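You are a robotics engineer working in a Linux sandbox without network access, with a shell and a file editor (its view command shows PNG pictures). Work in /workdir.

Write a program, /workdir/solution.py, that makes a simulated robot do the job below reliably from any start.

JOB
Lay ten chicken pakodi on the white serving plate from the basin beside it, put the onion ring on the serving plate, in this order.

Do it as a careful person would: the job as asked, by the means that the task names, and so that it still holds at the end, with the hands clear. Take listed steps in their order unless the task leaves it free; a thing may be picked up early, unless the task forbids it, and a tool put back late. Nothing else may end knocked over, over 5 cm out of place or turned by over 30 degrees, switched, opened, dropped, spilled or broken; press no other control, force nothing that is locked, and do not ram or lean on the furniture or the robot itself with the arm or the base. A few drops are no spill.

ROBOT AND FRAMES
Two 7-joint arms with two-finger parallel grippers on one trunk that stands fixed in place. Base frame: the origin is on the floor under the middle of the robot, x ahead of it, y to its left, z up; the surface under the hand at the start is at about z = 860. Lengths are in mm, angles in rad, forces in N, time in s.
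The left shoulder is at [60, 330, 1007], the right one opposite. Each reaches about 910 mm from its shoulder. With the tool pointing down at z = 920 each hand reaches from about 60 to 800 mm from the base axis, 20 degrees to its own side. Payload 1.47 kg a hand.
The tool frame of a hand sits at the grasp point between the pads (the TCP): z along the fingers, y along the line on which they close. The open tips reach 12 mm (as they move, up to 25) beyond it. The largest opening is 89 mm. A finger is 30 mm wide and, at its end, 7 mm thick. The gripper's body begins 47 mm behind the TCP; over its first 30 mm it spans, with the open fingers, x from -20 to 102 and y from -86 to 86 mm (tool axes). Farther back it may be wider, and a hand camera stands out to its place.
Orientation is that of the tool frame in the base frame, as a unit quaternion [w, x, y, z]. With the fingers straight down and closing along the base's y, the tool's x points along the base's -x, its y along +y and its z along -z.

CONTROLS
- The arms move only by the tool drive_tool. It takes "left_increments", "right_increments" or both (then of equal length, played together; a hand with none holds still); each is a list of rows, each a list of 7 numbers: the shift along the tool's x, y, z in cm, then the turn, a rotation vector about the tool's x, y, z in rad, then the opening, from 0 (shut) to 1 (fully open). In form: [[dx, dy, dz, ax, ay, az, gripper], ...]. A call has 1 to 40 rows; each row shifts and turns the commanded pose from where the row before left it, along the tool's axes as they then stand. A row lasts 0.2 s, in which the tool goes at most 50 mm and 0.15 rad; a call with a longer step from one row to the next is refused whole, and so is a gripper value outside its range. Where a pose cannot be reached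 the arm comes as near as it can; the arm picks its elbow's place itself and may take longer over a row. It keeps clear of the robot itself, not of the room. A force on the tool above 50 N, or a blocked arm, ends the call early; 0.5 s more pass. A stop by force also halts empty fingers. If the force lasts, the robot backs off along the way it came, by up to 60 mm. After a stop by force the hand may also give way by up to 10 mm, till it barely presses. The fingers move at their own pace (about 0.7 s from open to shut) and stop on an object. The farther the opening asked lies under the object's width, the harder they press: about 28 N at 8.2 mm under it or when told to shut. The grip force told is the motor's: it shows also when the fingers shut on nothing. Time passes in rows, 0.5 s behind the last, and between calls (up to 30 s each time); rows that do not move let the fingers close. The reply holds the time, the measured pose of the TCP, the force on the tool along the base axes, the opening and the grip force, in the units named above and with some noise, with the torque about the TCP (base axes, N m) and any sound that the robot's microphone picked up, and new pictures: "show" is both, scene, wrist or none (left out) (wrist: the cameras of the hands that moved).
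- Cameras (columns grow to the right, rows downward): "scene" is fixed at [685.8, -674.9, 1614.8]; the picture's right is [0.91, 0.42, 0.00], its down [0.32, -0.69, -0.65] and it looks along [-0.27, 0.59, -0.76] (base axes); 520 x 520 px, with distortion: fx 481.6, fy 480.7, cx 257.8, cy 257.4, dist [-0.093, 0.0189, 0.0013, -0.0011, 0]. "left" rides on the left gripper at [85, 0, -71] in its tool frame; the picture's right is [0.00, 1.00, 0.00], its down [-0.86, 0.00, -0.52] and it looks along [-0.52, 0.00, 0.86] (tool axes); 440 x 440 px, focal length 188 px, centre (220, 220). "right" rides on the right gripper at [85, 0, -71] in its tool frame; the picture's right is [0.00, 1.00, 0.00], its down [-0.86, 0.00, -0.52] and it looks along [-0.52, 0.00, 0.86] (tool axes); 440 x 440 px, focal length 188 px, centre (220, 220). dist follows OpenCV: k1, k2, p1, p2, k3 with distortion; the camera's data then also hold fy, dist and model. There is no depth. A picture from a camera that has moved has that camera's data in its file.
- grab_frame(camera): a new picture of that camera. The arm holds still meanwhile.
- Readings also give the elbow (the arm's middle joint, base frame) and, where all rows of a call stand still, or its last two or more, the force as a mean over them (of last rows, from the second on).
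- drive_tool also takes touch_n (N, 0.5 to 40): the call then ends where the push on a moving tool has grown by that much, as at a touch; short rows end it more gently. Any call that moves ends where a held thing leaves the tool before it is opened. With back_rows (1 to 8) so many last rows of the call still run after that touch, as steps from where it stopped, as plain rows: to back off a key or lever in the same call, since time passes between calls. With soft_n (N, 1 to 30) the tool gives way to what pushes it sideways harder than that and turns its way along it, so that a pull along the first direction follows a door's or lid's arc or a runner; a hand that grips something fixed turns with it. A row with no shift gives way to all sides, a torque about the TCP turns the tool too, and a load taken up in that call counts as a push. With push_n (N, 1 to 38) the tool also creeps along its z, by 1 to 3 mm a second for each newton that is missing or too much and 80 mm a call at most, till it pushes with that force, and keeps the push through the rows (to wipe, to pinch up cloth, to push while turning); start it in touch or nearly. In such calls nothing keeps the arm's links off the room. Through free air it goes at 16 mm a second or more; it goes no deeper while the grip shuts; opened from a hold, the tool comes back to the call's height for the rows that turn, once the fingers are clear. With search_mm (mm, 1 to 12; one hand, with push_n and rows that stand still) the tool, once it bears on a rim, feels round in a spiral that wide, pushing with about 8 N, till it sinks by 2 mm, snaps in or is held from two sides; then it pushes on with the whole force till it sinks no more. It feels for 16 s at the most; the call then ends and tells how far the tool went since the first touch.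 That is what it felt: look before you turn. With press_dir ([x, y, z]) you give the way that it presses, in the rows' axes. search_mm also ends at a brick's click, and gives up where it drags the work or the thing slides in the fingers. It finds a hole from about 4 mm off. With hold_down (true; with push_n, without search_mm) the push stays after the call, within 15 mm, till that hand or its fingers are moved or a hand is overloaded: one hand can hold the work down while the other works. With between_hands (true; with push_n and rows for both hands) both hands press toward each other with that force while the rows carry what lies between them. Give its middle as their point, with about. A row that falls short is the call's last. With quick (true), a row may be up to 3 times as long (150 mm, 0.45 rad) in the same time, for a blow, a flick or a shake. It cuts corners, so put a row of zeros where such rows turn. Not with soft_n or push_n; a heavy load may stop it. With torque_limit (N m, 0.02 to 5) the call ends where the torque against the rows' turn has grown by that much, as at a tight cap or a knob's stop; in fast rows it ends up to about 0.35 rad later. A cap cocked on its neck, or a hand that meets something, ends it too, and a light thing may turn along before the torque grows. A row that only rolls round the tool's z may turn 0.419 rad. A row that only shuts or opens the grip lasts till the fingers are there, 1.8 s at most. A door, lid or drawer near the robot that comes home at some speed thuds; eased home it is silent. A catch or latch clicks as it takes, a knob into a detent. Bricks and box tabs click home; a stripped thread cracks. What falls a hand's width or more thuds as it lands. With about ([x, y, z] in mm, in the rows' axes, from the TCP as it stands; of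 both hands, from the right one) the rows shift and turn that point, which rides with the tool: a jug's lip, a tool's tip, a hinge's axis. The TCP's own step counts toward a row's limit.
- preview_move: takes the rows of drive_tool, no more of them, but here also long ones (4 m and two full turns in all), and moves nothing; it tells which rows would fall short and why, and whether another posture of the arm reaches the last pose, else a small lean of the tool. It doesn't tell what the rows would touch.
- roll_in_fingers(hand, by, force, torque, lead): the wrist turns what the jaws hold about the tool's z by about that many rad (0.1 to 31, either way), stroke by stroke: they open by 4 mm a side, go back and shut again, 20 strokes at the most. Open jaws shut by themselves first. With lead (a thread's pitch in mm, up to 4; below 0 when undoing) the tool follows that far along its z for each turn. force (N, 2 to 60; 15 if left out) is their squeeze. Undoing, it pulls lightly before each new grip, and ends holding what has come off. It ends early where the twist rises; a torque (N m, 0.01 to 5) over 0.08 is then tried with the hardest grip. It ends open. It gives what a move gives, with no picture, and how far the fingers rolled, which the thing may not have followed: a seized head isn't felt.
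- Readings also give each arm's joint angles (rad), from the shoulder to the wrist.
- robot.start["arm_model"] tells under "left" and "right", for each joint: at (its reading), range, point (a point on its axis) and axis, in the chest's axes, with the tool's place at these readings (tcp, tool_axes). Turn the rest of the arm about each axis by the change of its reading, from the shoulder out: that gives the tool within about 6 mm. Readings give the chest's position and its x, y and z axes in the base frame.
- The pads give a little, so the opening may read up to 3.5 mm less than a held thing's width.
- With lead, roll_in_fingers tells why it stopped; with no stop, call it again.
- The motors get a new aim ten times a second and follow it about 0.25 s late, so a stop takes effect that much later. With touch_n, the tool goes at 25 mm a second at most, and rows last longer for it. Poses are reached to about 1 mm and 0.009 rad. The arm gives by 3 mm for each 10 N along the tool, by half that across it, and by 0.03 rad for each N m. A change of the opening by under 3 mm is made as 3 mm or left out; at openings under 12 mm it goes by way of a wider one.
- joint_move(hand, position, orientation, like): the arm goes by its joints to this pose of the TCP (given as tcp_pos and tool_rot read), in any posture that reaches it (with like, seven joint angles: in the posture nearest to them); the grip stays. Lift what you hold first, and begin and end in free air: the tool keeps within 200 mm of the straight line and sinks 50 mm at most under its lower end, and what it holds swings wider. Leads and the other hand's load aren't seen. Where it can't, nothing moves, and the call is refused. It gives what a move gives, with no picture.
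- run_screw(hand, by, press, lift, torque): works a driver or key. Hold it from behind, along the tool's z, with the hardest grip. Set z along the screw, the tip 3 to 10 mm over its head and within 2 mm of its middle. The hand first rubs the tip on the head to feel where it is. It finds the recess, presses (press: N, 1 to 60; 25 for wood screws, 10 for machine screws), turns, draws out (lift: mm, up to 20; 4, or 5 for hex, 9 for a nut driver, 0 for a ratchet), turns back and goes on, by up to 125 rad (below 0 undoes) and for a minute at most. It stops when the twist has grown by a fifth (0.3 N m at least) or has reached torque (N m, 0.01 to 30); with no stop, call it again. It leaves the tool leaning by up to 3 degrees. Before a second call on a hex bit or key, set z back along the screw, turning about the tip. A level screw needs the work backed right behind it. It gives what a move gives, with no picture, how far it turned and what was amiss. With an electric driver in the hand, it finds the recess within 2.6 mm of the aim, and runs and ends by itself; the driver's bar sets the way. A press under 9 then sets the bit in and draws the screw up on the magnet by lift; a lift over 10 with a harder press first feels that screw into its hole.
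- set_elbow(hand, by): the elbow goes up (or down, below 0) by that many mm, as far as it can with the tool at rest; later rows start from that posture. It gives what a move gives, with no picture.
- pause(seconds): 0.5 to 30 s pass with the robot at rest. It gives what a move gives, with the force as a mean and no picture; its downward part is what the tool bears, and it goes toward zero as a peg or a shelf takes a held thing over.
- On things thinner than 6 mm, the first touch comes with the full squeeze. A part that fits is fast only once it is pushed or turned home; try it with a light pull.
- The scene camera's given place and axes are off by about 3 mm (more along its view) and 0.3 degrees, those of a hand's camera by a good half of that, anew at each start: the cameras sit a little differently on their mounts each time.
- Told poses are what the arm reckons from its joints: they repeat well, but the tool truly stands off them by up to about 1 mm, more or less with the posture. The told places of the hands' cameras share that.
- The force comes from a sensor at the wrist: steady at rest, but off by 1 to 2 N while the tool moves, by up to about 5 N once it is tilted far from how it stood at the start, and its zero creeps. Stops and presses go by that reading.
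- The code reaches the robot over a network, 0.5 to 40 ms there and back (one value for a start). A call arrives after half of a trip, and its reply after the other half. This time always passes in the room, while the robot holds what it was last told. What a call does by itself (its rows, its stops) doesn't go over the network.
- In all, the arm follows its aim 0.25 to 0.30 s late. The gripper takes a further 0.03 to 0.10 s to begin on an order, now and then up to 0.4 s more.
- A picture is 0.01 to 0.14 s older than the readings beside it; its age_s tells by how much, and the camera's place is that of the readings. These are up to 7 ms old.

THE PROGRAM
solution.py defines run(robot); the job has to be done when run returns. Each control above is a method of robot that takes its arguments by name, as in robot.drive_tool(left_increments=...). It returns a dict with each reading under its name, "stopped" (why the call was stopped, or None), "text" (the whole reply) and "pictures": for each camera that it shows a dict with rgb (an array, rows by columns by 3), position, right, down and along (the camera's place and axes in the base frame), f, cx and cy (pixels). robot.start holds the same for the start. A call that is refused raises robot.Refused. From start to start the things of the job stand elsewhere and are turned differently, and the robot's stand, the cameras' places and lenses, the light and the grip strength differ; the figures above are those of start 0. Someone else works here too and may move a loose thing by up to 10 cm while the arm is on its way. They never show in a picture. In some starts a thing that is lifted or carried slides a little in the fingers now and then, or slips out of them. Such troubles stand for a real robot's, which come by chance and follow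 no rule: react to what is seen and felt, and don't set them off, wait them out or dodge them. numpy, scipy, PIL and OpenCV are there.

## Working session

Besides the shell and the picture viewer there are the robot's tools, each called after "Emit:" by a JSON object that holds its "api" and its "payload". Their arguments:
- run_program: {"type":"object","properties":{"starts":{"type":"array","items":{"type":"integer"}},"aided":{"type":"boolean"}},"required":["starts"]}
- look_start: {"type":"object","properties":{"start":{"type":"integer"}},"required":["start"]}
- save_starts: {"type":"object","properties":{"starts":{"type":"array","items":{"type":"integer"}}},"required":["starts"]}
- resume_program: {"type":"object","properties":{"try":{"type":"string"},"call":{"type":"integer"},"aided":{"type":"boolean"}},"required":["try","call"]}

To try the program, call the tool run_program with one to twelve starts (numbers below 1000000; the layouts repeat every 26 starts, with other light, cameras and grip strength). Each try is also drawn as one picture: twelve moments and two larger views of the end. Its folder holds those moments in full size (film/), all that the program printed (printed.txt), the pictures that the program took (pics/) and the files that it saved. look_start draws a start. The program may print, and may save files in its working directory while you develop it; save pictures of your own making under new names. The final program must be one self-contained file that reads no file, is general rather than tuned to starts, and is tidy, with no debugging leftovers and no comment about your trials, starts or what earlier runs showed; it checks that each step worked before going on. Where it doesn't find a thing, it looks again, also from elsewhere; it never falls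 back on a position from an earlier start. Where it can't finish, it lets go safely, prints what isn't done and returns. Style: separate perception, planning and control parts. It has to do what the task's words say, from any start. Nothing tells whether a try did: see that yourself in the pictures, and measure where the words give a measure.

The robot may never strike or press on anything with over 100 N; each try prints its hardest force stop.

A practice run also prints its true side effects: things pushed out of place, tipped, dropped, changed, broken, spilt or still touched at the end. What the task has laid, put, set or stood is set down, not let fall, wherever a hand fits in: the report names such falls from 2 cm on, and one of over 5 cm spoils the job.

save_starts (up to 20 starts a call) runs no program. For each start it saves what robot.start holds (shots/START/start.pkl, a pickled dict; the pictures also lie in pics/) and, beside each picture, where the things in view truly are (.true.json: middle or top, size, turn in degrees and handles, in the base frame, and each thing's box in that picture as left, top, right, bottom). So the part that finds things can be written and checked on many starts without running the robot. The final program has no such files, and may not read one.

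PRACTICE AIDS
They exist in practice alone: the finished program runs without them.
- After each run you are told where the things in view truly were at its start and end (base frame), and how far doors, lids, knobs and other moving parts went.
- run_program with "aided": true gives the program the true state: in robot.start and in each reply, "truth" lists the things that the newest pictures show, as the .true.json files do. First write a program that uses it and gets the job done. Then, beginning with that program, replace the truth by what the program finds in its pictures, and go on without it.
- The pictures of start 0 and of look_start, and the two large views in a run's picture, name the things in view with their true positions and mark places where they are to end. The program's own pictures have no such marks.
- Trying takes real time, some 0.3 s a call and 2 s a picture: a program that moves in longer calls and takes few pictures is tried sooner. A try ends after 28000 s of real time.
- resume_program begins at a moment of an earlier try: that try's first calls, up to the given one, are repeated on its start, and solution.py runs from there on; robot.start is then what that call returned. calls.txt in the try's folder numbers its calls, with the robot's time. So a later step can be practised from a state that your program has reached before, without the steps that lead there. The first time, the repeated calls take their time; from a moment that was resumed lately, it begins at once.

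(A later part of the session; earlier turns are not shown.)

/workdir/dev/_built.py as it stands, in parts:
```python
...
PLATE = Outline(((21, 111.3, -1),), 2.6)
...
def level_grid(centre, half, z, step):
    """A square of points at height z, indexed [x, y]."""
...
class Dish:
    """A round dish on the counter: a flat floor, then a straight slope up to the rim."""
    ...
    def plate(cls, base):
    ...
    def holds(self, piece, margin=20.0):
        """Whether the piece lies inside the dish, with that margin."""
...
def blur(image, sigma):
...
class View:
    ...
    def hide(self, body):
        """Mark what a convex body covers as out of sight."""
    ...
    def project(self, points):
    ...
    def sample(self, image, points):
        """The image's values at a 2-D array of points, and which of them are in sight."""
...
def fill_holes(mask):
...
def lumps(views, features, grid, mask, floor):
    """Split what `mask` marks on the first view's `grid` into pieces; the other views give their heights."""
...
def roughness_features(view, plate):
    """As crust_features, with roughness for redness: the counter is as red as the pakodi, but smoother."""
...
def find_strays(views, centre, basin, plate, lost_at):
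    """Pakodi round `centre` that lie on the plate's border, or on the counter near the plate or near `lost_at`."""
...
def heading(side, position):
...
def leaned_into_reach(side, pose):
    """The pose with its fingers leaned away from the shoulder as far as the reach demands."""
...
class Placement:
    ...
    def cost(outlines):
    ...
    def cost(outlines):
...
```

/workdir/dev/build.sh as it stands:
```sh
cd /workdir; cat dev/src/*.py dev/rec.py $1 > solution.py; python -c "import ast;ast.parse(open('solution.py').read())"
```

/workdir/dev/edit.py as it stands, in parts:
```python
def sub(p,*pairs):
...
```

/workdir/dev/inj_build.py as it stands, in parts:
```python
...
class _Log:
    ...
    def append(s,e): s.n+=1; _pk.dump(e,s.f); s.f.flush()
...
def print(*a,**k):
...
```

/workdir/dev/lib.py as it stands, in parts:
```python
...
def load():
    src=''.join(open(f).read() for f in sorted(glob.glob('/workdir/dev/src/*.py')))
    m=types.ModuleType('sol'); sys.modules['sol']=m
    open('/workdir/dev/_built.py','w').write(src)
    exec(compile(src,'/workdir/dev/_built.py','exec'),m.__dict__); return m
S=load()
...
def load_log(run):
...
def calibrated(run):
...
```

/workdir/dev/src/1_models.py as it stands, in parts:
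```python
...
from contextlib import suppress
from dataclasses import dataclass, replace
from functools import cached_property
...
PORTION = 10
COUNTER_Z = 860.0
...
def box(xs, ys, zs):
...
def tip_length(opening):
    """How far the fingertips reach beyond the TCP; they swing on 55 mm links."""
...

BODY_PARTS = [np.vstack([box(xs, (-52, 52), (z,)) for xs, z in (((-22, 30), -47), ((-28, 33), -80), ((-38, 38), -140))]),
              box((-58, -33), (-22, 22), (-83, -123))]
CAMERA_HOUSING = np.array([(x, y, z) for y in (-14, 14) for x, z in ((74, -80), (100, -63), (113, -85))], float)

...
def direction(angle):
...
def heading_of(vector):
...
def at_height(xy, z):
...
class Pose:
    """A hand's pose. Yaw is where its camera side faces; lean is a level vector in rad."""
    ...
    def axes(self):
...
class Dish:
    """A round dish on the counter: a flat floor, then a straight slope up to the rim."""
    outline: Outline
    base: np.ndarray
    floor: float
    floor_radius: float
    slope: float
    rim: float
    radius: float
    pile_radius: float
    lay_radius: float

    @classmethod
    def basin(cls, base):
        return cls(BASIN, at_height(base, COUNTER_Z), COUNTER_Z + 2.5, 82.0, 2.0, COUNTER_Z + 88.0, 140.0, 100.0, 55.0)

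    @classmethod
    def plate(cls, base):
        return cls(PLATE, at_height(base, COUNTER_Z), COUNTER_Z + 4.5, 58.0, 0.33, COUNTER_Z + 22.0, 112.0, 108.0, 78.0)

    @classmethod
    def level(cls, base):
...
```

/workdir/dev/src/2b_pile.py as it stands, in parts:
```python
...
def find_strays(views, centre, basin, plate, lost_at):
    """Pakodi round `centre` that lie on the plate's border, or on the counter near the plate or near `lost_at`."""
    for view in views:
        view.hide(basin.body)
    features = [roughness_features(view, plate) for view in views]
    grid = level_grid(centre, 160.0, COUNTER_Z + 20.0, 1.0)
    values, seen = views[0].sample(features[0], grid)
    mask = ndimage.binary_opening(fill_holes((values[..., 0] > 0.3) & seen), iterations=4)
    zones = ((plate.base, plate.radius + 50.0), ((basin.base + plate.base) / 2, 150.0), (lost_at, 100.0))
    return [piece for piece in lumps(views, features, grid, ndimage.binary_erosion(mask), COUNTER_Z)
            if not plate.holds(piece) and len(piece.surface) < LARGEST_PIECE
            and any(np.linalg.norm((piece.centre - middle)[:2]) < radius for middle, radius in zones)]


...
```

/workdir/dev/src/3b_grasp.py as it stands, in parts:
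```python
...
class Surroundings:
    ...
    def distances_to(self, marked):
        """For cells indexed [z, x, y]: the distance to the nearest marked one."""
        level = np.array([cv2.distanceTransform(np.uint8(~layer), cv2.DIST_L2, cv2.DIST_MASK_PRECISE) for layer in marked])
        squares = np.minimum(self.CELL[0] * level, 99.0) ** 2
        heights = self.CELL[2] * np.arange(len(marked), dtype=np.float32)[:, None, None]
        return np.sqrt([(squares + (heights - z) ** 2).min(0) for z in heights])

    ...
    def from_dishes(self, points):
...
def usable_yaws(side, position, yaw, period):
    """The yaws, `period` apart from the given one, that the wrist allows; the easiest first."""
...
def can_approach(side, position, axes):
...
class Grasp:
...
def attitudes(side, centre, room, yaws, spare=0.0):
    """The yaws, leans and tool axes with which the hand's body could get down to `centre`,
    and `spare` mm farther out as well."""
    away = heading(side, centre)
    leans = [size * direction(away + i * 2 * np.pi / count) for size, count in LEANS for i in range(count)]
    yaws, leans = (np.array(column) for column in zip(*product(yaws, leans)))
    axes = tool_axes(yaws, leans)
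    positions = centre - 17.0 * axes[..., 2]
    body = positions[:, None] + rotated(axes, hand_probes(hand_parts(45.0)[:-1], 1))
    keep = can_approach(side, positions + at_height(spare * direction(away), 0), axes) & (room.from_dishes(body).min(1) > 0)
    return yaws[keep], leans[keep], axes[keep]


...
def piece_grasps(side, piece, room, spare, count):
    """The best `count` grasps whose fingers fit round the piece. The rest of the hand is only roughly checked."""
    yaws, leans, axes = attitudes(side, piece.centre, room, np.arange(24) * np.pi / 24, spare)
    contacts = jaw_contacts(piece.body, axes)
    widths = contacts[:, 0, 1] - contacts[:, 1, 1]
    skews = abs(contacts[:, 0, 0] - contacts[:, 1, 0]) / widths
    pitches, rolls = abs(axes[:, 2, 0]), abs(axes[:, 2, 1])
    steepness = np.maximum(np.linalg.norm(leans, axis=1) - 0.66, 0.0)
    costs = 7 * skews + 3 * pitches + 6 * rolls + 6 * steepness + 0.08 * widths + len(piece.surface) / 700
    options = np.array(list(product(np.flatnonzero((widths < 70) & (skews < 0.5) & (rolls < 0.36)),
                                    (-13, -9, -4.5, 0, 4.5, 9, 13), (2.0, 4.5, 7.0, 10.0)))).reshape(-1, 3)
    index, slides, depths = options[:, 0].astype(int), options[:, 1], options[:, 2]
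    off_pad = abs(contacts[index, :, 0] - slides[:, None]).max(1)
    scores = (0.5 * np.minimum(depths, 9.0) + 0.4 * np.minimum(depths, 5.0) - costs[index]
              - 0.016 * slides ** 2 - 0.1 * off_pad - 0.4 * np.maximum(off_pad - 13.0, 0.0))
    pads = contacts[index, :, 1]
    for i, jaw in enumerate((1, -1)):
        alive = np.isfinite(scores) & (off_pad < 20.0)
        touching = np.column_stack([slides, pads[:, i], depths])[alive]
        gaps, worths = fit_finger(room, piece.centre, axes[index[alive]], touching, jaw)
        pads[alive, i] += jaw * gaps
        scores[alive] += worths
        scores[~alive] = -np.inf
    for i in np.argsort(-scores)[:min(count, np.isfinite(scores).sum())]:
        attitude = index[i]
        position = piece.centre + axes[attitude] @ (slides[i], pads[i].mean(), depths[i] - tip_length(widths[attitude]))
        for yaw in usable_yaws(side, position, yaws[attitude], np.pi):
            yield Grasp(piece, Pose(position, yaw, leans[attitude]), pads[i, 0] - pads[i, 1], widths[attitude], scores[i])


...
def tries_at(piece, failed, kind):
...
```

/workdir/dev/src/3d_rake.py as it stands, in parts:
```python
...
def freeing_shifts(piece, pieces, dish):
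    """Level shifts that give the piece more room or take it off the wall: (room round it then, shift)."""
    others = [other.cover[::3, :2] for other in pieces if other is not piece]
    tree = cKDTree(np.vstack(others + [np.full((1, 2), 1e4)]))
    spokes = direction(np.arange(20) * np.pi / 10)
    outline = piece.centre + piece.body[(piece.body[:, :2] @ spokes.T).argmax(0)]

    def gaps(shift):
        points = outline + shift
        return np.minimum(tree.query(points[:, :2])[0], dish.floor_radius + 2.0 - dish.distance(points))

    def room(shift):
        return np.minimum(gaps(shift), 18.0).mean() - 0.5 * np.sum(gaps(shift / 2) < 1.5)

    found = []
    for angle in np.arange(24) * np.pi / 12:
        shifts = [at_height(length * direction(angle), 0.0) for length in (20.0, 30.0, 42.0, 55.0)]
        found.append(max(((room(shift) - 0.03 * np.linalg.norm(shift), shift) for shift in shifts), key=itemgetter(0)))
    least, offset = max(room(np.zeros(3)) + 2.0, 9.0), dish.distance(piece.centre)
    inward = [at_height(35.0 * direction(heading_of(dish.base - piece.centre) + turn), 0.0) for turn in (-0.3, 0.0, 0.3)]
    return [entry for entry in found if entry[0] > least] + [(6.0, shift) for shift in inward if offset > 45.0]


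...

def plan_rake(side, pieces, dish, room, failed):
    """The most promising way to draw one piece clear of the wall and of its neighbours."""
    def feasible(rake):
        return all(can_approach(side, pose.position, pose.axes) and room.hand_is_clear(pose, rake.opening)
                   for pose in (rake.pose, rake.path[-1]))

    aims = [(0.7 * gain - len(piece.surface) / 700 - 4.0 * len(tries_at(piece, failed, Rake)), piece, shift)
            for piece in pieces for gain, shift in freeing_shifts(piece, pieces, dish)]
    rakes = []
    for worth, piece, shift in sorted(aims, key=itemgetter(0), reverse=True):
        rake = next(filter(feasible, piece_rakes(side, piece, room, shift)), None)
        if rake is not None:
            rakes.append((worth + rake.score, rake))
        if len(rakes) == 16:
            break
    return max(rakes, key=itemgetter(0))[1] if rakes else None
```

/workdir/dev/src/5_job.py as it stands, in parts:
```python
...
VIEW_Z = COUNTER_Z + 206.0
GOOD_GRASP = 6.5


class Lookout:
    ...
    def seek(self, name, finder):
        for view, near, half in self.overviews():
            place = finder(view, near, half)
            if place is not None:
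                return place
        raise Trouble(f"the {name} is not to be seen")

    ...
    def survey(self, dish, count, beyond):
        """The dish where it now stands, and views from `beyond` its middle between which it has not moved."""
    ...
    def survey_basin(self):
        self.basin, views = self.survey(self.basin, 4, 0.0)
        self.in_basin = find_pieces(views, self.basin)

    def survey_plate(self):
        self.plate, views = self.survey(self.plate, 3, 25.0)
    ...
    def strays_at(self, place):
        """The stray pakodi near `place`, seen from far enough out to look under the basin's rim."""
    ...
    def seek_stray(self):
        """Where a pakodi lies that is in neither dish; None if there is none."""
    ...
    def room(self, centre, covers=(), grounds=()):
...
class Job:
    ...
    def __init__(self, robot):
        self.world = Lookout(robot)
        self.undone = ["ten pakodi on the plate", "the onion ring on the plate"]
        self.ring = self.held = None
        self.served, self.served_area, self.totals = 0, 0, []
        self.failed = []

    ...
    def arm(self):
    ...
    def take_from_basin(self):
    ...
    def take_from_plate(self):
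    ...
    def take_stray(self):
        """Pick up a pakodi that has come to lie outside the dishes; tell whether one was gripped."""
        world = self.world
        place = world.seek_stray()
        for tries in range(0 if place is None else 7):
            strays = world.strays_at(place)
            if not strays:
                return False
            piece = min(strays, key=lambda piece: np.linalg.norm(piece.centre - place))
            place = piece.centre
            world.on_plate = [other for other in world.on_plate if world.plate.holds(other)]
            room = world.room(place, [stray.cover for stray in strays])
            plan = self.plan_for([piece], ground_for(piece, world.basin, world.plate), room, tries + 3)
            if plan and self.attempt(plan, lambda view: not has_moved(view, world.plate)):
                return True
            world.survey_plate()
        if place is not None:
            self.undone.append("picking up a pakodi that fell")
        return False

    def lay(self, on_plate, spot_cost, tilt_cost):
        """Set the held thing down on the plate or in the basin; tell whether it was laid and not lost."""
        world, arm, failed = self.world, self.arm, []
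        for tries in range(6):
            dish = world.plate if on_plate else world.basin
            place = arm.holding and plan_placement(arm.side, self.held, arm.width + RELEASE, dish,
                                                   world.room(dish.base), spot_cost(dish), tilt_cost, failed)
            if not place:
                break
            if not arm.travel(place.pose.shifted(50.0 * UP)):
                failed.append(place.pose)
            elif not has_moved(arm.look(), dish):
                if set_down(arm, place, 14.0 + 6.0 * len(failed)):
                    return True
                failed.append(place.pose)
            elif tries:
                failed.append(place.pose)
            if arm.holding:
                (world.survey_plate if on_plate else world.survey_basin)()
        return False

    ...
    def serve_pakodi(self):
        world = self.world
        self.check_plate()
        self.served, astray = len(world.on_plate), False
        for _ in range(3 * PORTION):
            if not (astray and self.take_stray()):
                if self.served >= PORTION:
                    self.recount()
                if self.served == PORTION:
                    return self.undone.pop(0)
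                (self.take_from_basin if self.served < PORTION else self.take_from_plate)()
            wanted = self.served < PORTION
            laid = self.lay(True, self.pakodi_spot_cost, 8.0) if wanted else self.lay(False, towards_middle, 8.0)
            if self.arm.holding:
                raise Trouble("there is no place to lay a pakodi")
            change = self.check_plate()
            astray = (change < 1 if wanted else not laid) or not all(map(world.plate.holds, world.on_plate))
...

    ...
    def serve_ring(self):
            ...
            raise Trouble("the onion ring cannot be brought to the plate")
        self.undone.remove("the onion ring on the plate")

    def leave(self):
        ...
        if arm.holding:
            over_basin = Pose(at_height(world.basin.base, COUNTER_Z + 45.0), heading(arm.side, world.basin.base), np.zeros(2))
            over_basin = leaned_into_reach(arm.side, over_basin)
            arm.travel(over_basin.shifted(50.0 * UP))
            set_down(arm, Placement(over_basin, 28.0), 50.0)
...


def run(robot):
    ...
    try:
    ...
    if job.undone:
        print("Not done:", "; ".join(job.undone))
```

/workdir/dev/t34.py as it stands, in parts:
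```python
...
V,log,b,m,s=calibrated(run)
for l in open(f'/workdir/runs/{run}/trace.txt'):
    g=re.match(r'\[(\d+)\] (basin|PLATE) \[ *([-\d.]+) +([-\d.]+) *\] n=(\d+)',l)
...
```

View /workdir/dev/o.png

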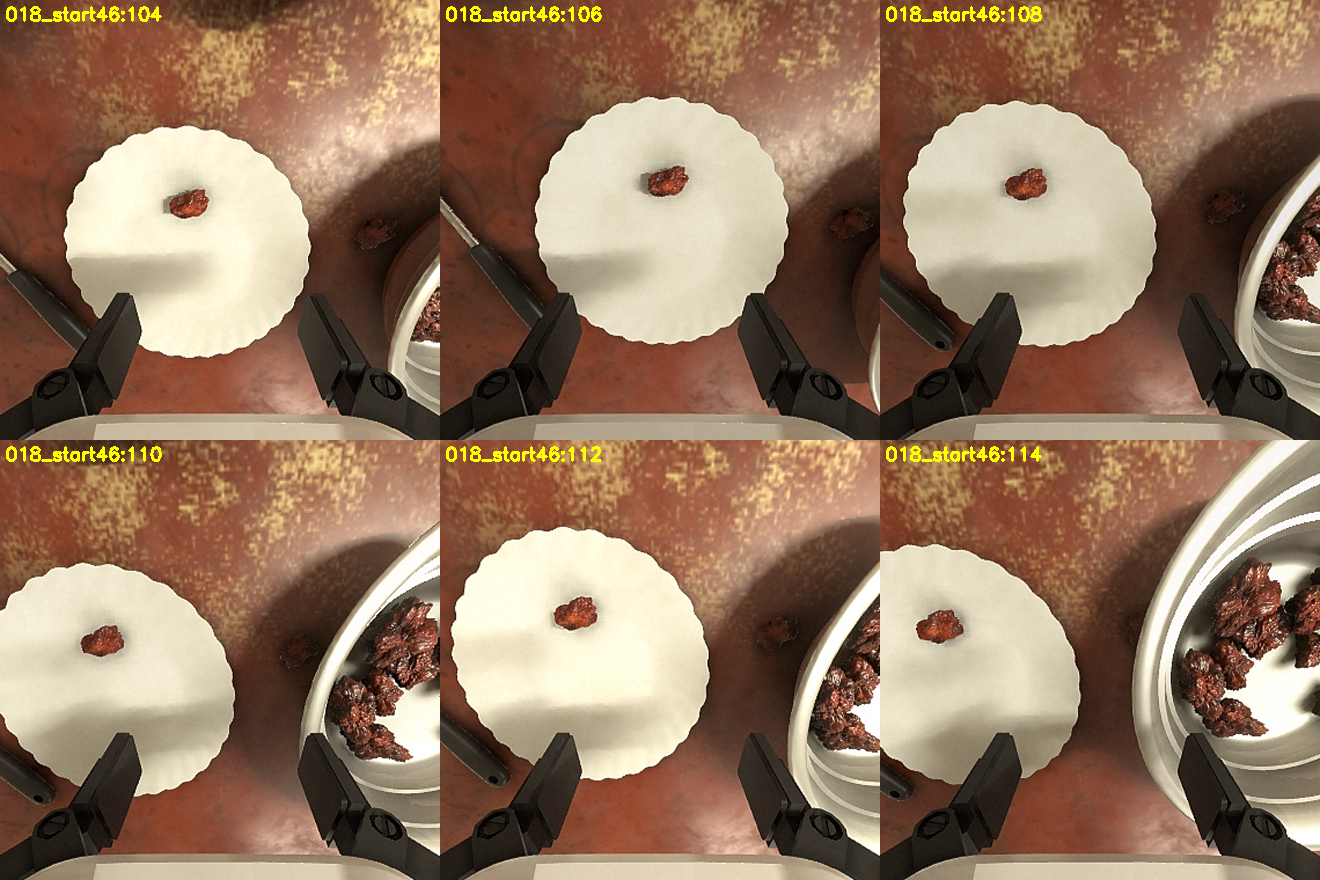

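```bash
cd /workdir && cat > dev/t41.py <<'E'
import sys; sys.path.insert(0,'/workdir/dev')
from lib import *
V,log,b,m,s=calibrated('018_start46')
basin=S.Dish.basin(np.array([685.8,118.2,860])); plate=S.Dish.plate(np.array([686,408.8,860]))
ims=[]
for c in (92,98,104,110):
    vs=[v for v in V if c<=v.call<c+6]
    centre=vs[0].position[:2]
    r=S.find_strays(vs,centre,basin,plate,np.array([698,285,1005.]))
    print(c,centre.round(),[(p.centre.round(),len(p.surface)) for p in r])
    f=S.roughness_features(vs[0],plate)
    grid=S.level_grid(centre,160,880,1.0)
    val,seen=vs[0].sample(f,grid)
    rgb=vs[0].sample(vs[0].rgb,grid)[0]
    ims.append(np.vstack([rgb.clip(0,255),np.dstack([val[...,0]*400,(val[...,0]>0.3)*120,seen*90]).clip(0,255)]).astype(np.uint8))
cv2.imwrite('dev/o.png',np.hstack(ims)[...,::-1])
E
python dev/t41.py
```

```text
92 [704. 318.] []
98 [690. 329.] []
104 [765. 386.] [(array([730., 239., 871.]), 545)]
110 [757. 307.] []
```

View /workdir/dev/o.png

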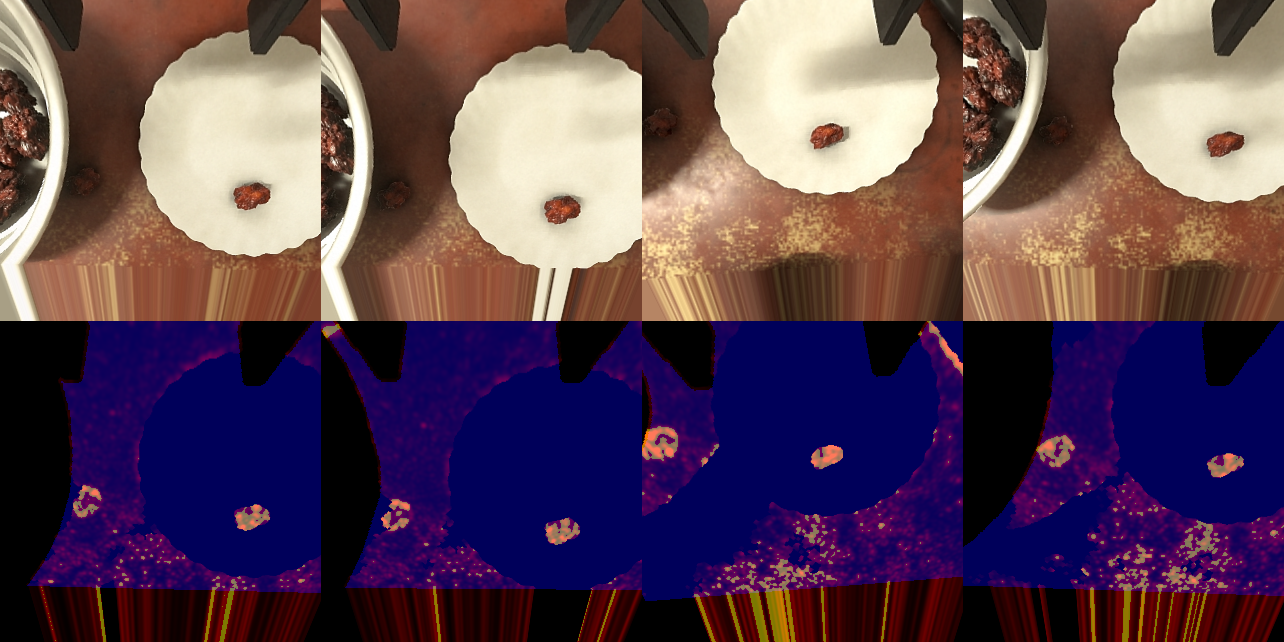

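```bash
cd /workdir && cat > dev/t42.py <<'E'
import sys,re,glob; sys.path.insert(0,'/workdir/dev')
from lib import *
from scipy import ndimage
def fs(views, centre, basin, plate, lost_at, sig, thr):
    features = [S.roughness_features(view, plate) for view in views]
    grid = S.level_grid(centre, 160.0, 880.0, 1.0)
    values, seen = views[0].sample(features[0], grid)
    r=values[...,0] if not sig else S.blur(values[...,0],sig)
    mask = ndimage.binary_opening(S.fill_holes((r > thr) & seen), iterations=4)
    zones = ((plate.base, plate.radius + 50.0), ((basin.base + plate.base) / 2, 150.0), (lost_at, 100.0))
    return [piece for piece in S.lumps(views, features, grid, ndimage.binary_erosion(mask), 860.)
            if not plate.holds(piece) and len(piece.surface) < S.LARGEST_PIECE
            and any(np.linalg.norm((piece.centre - middle)[:2]) < radius for middle, radius in zones)]
opts=[(0,0.3),(1.5,0.27),(2,0.24),(2.5,0.21)]
tot={o:[0,0] for o in opts}
for t in sorted(glob.glob('runs/01[4-8]*/trace.txt')):
    run=t.split('/')[1]; L=open(t).read().splitlines()
    calls=[]; b=p=None; npl=0
    for l in L:
        m=re.match(r'\[(\d+)\] +(basin|PLATE|strays) \[(.*?)\]',l)
        if not m: continue
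        if m[2]=='basin': b=np.array([*map(float,m[3].split()),860])
        elif m[2]=='PLATE':
            p=np.array([*map(float,m[3].split()),860]); npl+=1
            if npl==5 and b is not None: calls.append((int(m[1]),b,p))
        else: calls.append((int(m[1]),b,p))
    if not calls: continue
    try: V,log,_,m,s=calibrated(run)
    except Exception as e: continue
    for c,b,p in calls:
        vs=[v for v in V if c-6<=v.call<c]
        if len(vs)!=3: continue
        basin,plate=S.Dish.basin(b),S.Dish.plate(p)
        for v in vs: v.hide(basin.body)
        tr=[np.array(t.get('middle',t.get('at',t.get('position')))) for v in vs for t in v.truth if 'pak' in t['name']]
        row=[]
        for o in opts:
            r=fs(vs,vs[0].position[:2],basin,plate,(b+p)/2,*o)
            ok=[bool(tr) and min(np.linalg.norm((q.centre-t)[:2]) for t in tr)<20 for q in r]
            tot[o][0]+=sum(ok); tot[o][1]+=len(ok)-sum(ok)
            row.append(','.join(('T' if k else 'F')+str(len(q.surface)) for k,q in zip(ok,r)))
        if any(row): print(run,c,row)
    del V,log
print(tot)
E
python - <<'E'
import sys; sys.path.insert(0,'/workdir/dev')
from lib import *
log=load_log('018_start46'); print(log[104][2]['truth'][:3])
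E
```

```text
[{'name': 'serving plate', 'centre': [686.0, 408.0, 871.0], 'size': [224.0, 224.0, 22.0], 'yaw': -84.0, 'tilt': 0, 'foot_top_z': [860.0, 882.0]}, {'name': 'chicken pakodi', 'centre': [744.0, 81.0, 877.0], 'size': [46.0, 32.0, 30.0], 'yaw': 42.0, 'tilt': 16, 'foot_top_z': [856.0, 899.0]}, {'name': 'chicken pakodi', 'centre': [685.0, 162.0, 875.0], 'size': [58.0, 41.0, 31.0], 'yaw': -156.0, 'tilt': 41, 'foot_top_z': [847.0, 903.0]}]
```

```bash
cd /workdir && sed -i "s/t.get('middle',t.get('at',t.get('position')))/t['centre']/" dev/t42.py && time python dev/t42.py
```

```text
016_start28 170 ['F278,F2510', 'F260,F2893', 'F278,F3042', 'F301,F3148']
016_start37 108 ['', '', '', 'F599']
018_start40 132 ['', '', 'F349', 'F477']
018_start46 97 ['', '', 'T546', 'T629']
018_start46 103 ['', '', 'T521', 'T649']
018_start46 109 ['T545', 'T874', 'T916', 'T992']
018_start46 115 ['', 'T733', 'T809', 'T906']
018_start46 173 ['', '', 'T204', 'T238']
018_start46 260 ['F249,T429,T222', 'T1052,T465', 'T1166,T504', 'T1284,T559']
018_start46 266 ['F254,F336', 'F309,T829', 'F349,T713,T415', 'F387,T833,T463']
018_start46 287 ['T678', 'T1512', 'T1190,T608', 'T1260,T673']
018_start46 306 ['T999', 'T1193,T333', 'T1264,T398', 'T1337,T480']
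018_start46 324 ['T1186', 'T1466', 'T1552,T346', 'T1656,T415']
018_start46 330 ['T921', 'T1278', 'T1517,T206', 'T1623,T401']
018_start46 466 ['T918', 'T1004', 'T1121', 'T1269,T356']
018_start46 472 ['T760', 'T913', 'T983,T235', 'T1071,T277']
{(0, 0.3): [np.int64(9), np.int64(5)], (1.5, 0.27): [np.int64(12), np.int64(3)], (2, 0.24): [np.int64(20), np.int64(4)], (2.5, 0.21): [np.int64(21), np.int64(5)]}
real	3m44.229s
user	3m46.972s
sys	0m16.036s
```

```bash
cd /workdir && cat > dev/t43.py <<'E'
import sys,re; sys.path.insert(0,'/workdir/dev')
from lib import *
src=open('dev/t42.py').read(); exec(src[src.index('from scipy'):src.index('opts=')])
ims=[]
for a in sys.argv[1:]:
    run,c=a.split(':'); c=int(c)
    for l in open(f'runs/{run}/trace.txt'):
        m=re.match(r'\[(\d+)\] +(basin|PLATE) \[(.*?)\]',l)
        if m and int(m[1])<=c:
            v=np.array([*map(float,m[3].split()),860])
            if m[2]=='basin': b=v
            else: p=v
    V,log,_,m,s=calibrated(run); vs=[v for v in V if c-6<=v.call<c]
    basin,plate=S.Dish.basin(b),S.Dish.plate(p)
    for v in vs: v.hide(basin.body)
    r=fs(vs,vs[0].position[:2],basin,plate,(b+p)/2,2,0.24)
    im=vs[0].rgb.astype(np.uint8).copy()
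    for q in r:
        cv2.polylines(im,[cv2.convexHull(vs[0].project(q.surface).astype(np.int32))],True,(0,255,0),1)
        print(a,q.centre.round(),len(q.surface),np.percentile(q.surface[:,2],(25,50,75,97)).round())
    ims.append(im); del V,log
while len(ims)%3: ims.append(ims[0]*0)
cv2.imwrite('/workdir/dev/o.png',np.vstack([np.hstack(ims[i:i+3]) for i in range(0,len(ims),3)])[...,::-1])
E
python dev/t43.py 016_start28:170 018_start40:132 018_start46:266 018_start46:287 018_start46:324 018_start46:173
```

```text
016_start28:170 [490. 327. 868.] 278 [863. 867. 873. 877.]
016_start28:170 [532. 308. 873.] 3042 [861. 865. 874. 886.]
018_start40:132 [532. 425. 872.] 349 [872. 877. 882. 884.]
018_start46:266 [675. 242. 873.] 349 [874. 878. 881. 886.]
018_start46:266 [701. 255. 875.] 713 [876. 878. 883. 889.]
018_start46:266 [732. 249. 874.] 415 [878. 881. 884. 888.]
018_start46:287 [699. 247. 876.] 1190 [875. 879. 885. 891.]
018_start46:287 [735. 245. 871.] 608 [874. 878. 880. 883.]
018_start46:324 [670. 275. 876.] 1552 [879. 884. 888. 893.]
018_start46:324 [712. 241. 871.] 346 [873. 876. 879. 881.]
018_start46:173 [724. 250. 867.] 204 [867. 869. 871. 875.]
```

View /workdir/dev/o.png

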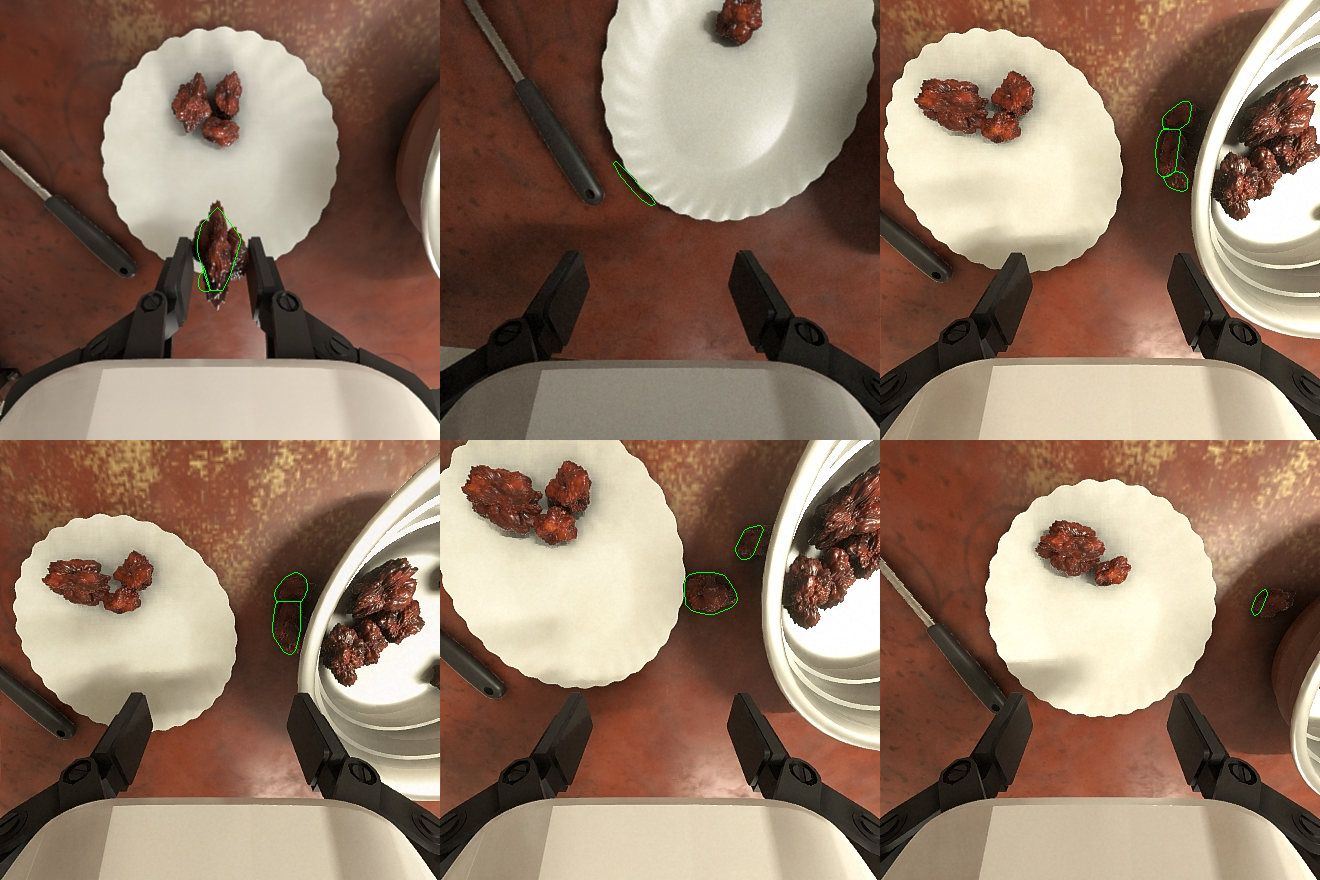

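```bash
cd /workdir && cat dev/edit.py; grep -lE 'DISH AT|HAS MOVED|NOT STILL' runs/01[0-7]*/trace.txt; grep -E 'DISH AT|HAS MOVED|NOT STILL' runs/01[0-7]*/trace.txt | cut -c1-160 | head -20; awk 'length>120{print FILENAME":"FNR": "length}' dev/src/*.py; which pyflakes flake8 pycodestyle pylint; python -m pyflakes --version
```

```text
def sub(p,*pairs):
    p='/workdir/dev/'+p; s=open(p).read()
    for a,b in pairs:
        assert s.count(a)==1,(p,s.count(a),a); s=s.replace(a,b)
    open(p,'w').write(s)
def between(p,a,b,new):
    p='/workdir/dev/'+p; s=open(p).read(); i=s.index(a); j=s.index(b,i) if b else len(s)
    open(p,'w').write(s[:i]+new+s[j:])
runs/014_start19/trace.txt
runs/015_start16/trace.txt
runs/015_start22/trace.txt
runs/016_start28/trace.txt
runs/016_start32/trace.txt
runs/016_start33/trace.txt
runs/016_start35/trace.txt
runs/016_start38/trace.txt
runs/014_start19/trace.txt:[120]   DISH AT [604.98372934 117.60329242 860.        ]
runs/015_start16/trace.txt:[268]   NOT STILL THERE
runs/015_start22/trace.txt:[13]   DISH AT [636.12096783 329.3732924  860.        ]
runs/016_start28/trace.txt:[225]   HAS MOVED (array([624.95609752, 305.14844813, 860.        ]), np.float64(1.0))
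runs/016_start32/trace.txt:[244]   HAS MOVED (array([671.07316816, 396.33425986, 860.        ]), np.float64(0.9473684210526315))
runs/016_start32/trace.txt:[365]   DISH AT [620.64642216 132.38598113 860.        ]
runs/016_start33/trace.txt:[124]   NOT STILL THERE
runs/016_start33/trace.txt:[481]   HAS MOVED (array([583.46741106, -31.03339289, 860.        ]), np.float64(0.5315068493150685))
runs/016_start35/trace.txt:[394]   HAS MOVED (array([620.03108659, 354.00650878, 860.        ]), np.float64(0.8780487804878049))
runs/016_start38/trace.txt:[13]   DISH AT [643.42705945 412.24031517 860.        ]
dev/src/1_models.py:76: 121
dev/src/3b_grasp.py:22: 123
dev/src/3b_grasp.py:101: 124
dev/src/3b_grasp.py:158: 122
dev/src/3d_rake.py:40: 121
dev/src/5_job.py:341: 126which: no pyflakes in (/usr/local/sbin:/usr/local/bin:/usr/sbin:/usr/bin:/sbin:/bin)
which: no flake8 in (/usr/local/sbin:/usr/local/bin:/usr/sbin:/usr/bin:/sbin:/bin)
which: no pycodestyle in (/usr/local/sbin:/usr/local/bin:/usr/sbin:/usr/bin:/sbin:/bin)
which: no pylint in (/usr/local/sbin:/usr/local/bin:/usr/sbin:/usr/bin:/sbin:/bin)
python3.13: No module named pyflakes
```

```bash
cd /workdir && cat > dev/t44.py <<'E'
import re,glob,numpy as np,sys
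for t in sorted(glob.glob('/workdir/runs/%s*/trace.txt'%sys.argv[1])):
    prev={}; first={}; acts=[]; out=[]
    for l in open(t):
        m=re.match(r'\[(\d+)\] +(basin|PLATE) \[(.*?)\]',l)
        if m:
            v=np.array([*map(float,m[3].split())]); k=m[2]
            if k in prev and np.linalg.norm(v-prev[k])>6: out.append('%s@%s %s %s'%(k[0],m[1],(v-prev[k]).round(),acts[-1][:4] if k=='basin' else ''))
            prev[k]=v; first.setdefault(k,v)
        elif ' rake ' in l: acts.append('rake'+l.split('by')[-1].strip())
        elif ' take ' in l: acts.append('take')
    print(t.split('/')[3],{k[0]:round(float(np.linalg.norm(prev[k]-first[k]))) for k in prev},out)
E
python dev/t44.py '01[4-8]'
```

```text
014_start19 {'P': 8, 'b': 17} ['b@126 [ 7. 10.] rake', 'b@167 [6. 3.] rake', 'b@372 [-5.  4.] rake']
015_start1 {'P': 9, 'b': 2} []
015_start10 {'P': 4, 'b': 5} []
015_start16 {'P': 3, 'b': 3} []
015_start22 {'P': 5, 'b': 5} []
015_start3 {'P': 4, 'b': 3} []
015_start5 {'P': 1, 'b': 4} []
016_start26 {'P': 5, 'b': 7} []
016_start28 {'P': 5, 'b': 8} ['b@40 [3. 8.] rake']
016_start30 {'P': 1, 'b': 4} []
016_start32 {'P': 1, 'b': 14} ['b@371 [-3. 14.] rake']
016_start33 {'P': 6, 'b': 3} []
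016_start34 {'P': 6, 'b': 3} []
016_start35 {'P': 2, 'b': 4} []
016_start37 {'P': 3, 'b': 2} []
016_start38 {'P': 2, 'b': 1} []
016_start39 {'P': 9, 'b': 2} []
018_start40 {'P': 2, 'b': 0} []
018_start41 {'P': 2, 'b': 3} []
018_start43 {'P': 2, 'b': 5} []
018_start44 {'P': 8, 'b': 4} ['P@511 [6. 5.] ']
018_start45 {'P': 3, 'b': 26} ['b@40 [3. 7.] rake', 'b@78 [-9.  0.] take', 'b@241 [-14.   9.] rake']
018_start46 {'P': 12, 'b': 5} ['P@344 [2. 8.] ']
018_start47 {'P': 1, 'b': 8} ['b@328 [ 1. -6.] rake']
018_start49 {'P': 3, 'b': 2} []
```

```bash
cd /workdir && cat > dev/e1.py <<'E'
import sys; sys.path.insert(0,'/workdir/dev')
from edit import *
sub('src/1_models.py',
('''BODY_PARTS = [np.vstack([box(xs, (-52, 52), (z,)) for xs, z in (((-22, 30), -47), ((-28, 33), -80), ((-38, 38), -140))]),
              box((-58, -33), (-22, 22), (-83, -123))]
''','''BODY_SECTIONS = (((-22, 30), -47), ((-28, 33), -80), ((-38, 38), -140))
BODY_PARTS = [np.vstack([box(xs, (-52, 52), (z,)) for xs, z in BODY_SECTIONS]),
              box((-58, -33), (-22, 22), (-83, -123))]
'''))
sub('src/2b_pile.py',
('''    mask = ndimage.binary_opening(fill_holes((values[..., 0] > 0.3) & seen), iterations=4)
''','''    mask = ndimage.binary_opening(fill_holes((blur(values[..., 0], 2.0) > 0.25) & seen), iterations=6)
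'''))
sub('src/3b_grasp.py',
('''        level = np.array([cv2.distanceTransform(np.uint8(~layer), cv2.DIST_L2, cv2.DIST_MASK_PRECISE) for layer in marked])
        squares = np.minimum(self.CELL[0] * level, 99.0) ** 2
''','''        level = [cv2.distanceTransform(np.uint8(~layer), cv2.DIST_L2, cv2.DIST_MASK_PRECISE) for layer in marked]
        squares = np.minimum(self.CELL[0] * np.array(level), 99.0) ** 2
'''),
('''    keep = can_approach(side, positions + at_height(spare * direction(away), 0), axes) & (room.from_dishes(body).min(1) > 0)
''','''    farther = positions + at_height(spare * direction(away), 0)
    keep = can_approach(side, farther, axes) & (room.from_dishes(body).min(1) > 0)
'''),
('''        attitude = index[i]
        position = piece.centre + axes[attitude] @ (slides[i], pads[i].mean(), depths[i] - tip_length(widths[attitude]))
        for yaw in usable_yaws(side, position, yaws[attitude], np.pi):
            yield Grasp(piece, Pose(position, yaw, leans[attitude]), pads[i, 0] - pads[i, 1], widths[attitude], scores[i])
''','''        attitude, width = index[i], widths[index[i]]
        position = piece.centre + axes[attitude] @ (slides[i], pads[i].mean(), depths[i] - tip_length(width))
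        for yaw in usable_yaws(side, position, yaws[attitude], np.pi):
            yield Grasp(piece, Pose(position, yaw, leans[attitude]), pads[i, 0] - pads[i, 1], width, scores[i])
'''))
sub('src/3d_rake.py',
('''    inward = [at_height(35.0 * direction(heading_of(dish.base - piece.centre) + turn), 0.0) for turn in (-0.3, 0.0, 0.3)]
''','''    to_middle = heading_of(dish.base - piece.centre)
    inward = [at_height(35.0 * direction(to_middle + turn), 0.0) for turn in (-0.3, 0.0, 0.3)]
'''),
('''def plan_rake(side, pieces, dish, room, failed):
    """The most promising way to draw one piece clear of the wall and of its neighbours."""
''','''def plan_rake(side, pieces, dish, room, failed):
    """The most promising way to draw one piece clear of the wall and of its neighbours.

    A rake may drag the light dish along, so it should not go the way that the dish has already drifted.
    """
'''),
('''    aims = [(0.7 * gain - len(piece.surface) / 700 - 4.0 * len(tries_at(piece, failed, Rake)), piece, shift)
            for piece in pieces for gain, shift in freeing_shifts(piece, pieces, dish)]
''','''    def cost(piece, shift):
        drift = np.linalg.norm(dish.drift + 0.5 * shift)
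        return len(piece.surface) / 700 + 4.0 * len(tries_at(piece, failed, Rake)) + 0.4 * max(drift - 28.0, 0.0)

    aims = [(0.7 * gain - cost(piece, shift), piece, shift)
            for piece in pieces for gain, shift in freeing_shifts(piece, pieces, dish)]
'''))
sub('src/1_models.py',
('from dataclasses import dataclass, replace','from dataclasses import dataclass, field, replace'),
('''    """A round dish on the counter: a flat floor, then a straight slope up to the rim."""
''','''    """A round dish on the counter: a flat floor, then a straight slope up to the rim.

    `drift` sums up the small shifts that the work in it has given it.
    """
'''),
('''    lay_radius: float

''','''    lay_radius: float
    drift: np.ndarray = field(default_factory=lambda: np.zeros(3))

'''))
sub('src/5_job.py',
('''        self.basin, views = self.survey(self.basin, 4, 0.0)
''','''        basin, views = self.survey(self.basin, 4, 0.0)
        shift = basin.base - self.basin.base
        self.basin = replace(basin, drift=self.basin.drift + shift * (np.linalg.norm(shift) < LARGEST_DRAG))
'''),
('GOOD_GRASP = 6.5\n','''GOOD_GRASP, LARGEST_DRAG = 6.5, 30.0
PAKODI_STEP, RING_STEP = "ten pakodi on the plate", "the onion ring on the plate"
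'''),
('["ten pakodi on the plate", "the onion ring on the plate"]','[PAKODI_STEP, RING_STEP]'),
('''        for tries in range(0 if place is None else 7):
            strays = world.strays_at(place)
            if not strays:
                return False
''','''        for tries in range(7):
            if place is None:
                return False
            strays = world.strays_at(place)
            if not strays:
                place = world.seek_stray()
                continue
'''),
('''        if place is not None:
            self.undone.append("picking up a pakodi that fell")
''','''        self.undone.append("picking up a pakodi that fell")
'''),
('''                    return self.undone.pop(0)
                (self.take_from_basin if self.served < PORTION else self.take_from_plate)()
''','''                    self.undone.remove(PAKODI_STEP)
                    return
                if self.served < PORTION:
                    self.take_from_basin()
                else:
                    self.take_from_plate()
'''),
('''            if arm.holding:
                (world.survey_plate if on_plate else world.survey_basin)()
''','''            if arm.holding:
                look_again()
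'''),
('''        world, arm, failed = self.world, self.arm, []
''','''        world, arm, failed = self.world, self.arm, []
        look_again = world.survey_plate if on_plate else world.survey_basin
'''),
('self.undone.remove("the onion ring on the plate")','self.undone.remove(RING_STEP)'),
('''            over_basin = Pose(at_height(world.basin.base, COUNTER_Z + 45.0), heading(arm.side, world.basin.base), np.zeros(2))
            over_basin = leaned_into_reach(arm.side, over_basin)
''','''            middle = at_height(world.basin.base, COUNTER_Z + 45.0)
            over_basin = leaned_into_reach(arm.side, Pose(middle, heading(arm.side, middle), np.zeros(2)))
'''))
E
python dev/e1.py && awk 'length>120{print FILENAME":"FNR": "length}' dev/src/*.py; cat dev/src/*.py > /tmp/all.py; python - <<'E'
import ast,re
src=open('/tmp/all.py').read(); t=ast.parse(src)
names=set()
for n in ast.walk(t):
    if isinstance(n,(ast.FunctionDef,ast.ClassDef)): names.add(n.name)
    elif isinstance(n,ast.Name) and isinstance(n.ctx,ast.Store): names.add(n.id)
    elif isinstance(n,ast.Attribute) and isinstance(n.ctx,ast.Store): names.add(n.attr)
    elif isinstance(n,ast.alias): names.add(n.asname or n.name)
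    elif isinstance(n,ast.arg): names.add(n.arg)
print([n for n in names if len(re.findall(r'\b%s\b'%n,src))<2])
# unused locals / args per function
for f in ast.walk(t):
    if isinstance(f,ast.FunctionDef):
        st={n.id for n in ast.walk(f) if isinstance(n,ast.Name) and isinstance(n.ctx,ast.Store)}|{a.arg for a in f.args.args}
        ld={n.id for n in ast.walk(f) if isinstance(n,ast.Name) and isinstance(n.ctx,ast.Load)}
        u=st-ld-{'_','self','cls'}
        if u: print(f.name,u)
L=src.split('\n')
for i,l in enumerate(L):
    if re.match(r'(def |class |@|# ---)',l) and i>2 and not re.match(r'(@|#)',L[i-1]):
        if L[i-1]!='' or L[i-2]!='' or L[i-3]=='': print('blank',i+1,l[:50])
E
```

```text
['run']
blank 19 # ------------------------------------------------
blank 259 def blur(image, sigma):
blank 632 def heading(side, position):
blank 1054 class Trouble(Exception):
```

```bash
cd /workdir && cat > dev/e2.py <<'E'
import sys,re,glob; sys.path.insert(0,'/workdir/dev')
from edit import *
sub('src/5_job.py',('self.undone = [PAKODI_STEP, RING_STEP]','self.undone = {PAKODI_STEP, RING_STEP}'),
('self.undone.append(','self.undone.add('),('"; ".join(job.undone)','"; ".join(sorted(job.undone))'))
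for f in glob.glob('/workdir/dev/src/*.py'):
    s=open(f).read(); s=re.sub(r'(# -{20,}\n)\n(def |class )',r'\1\n\n\2',s); open(f,'w').write(s)
E
python dev/e2.py; sh dev/build.sh dev/inject.py; python -c "
import sys; sys.path.insert(0,'dev'); import lib; print(lib.S.Dish.basin([1,2,3]).drift)"
```

```text
[0. 0. 0.]
```

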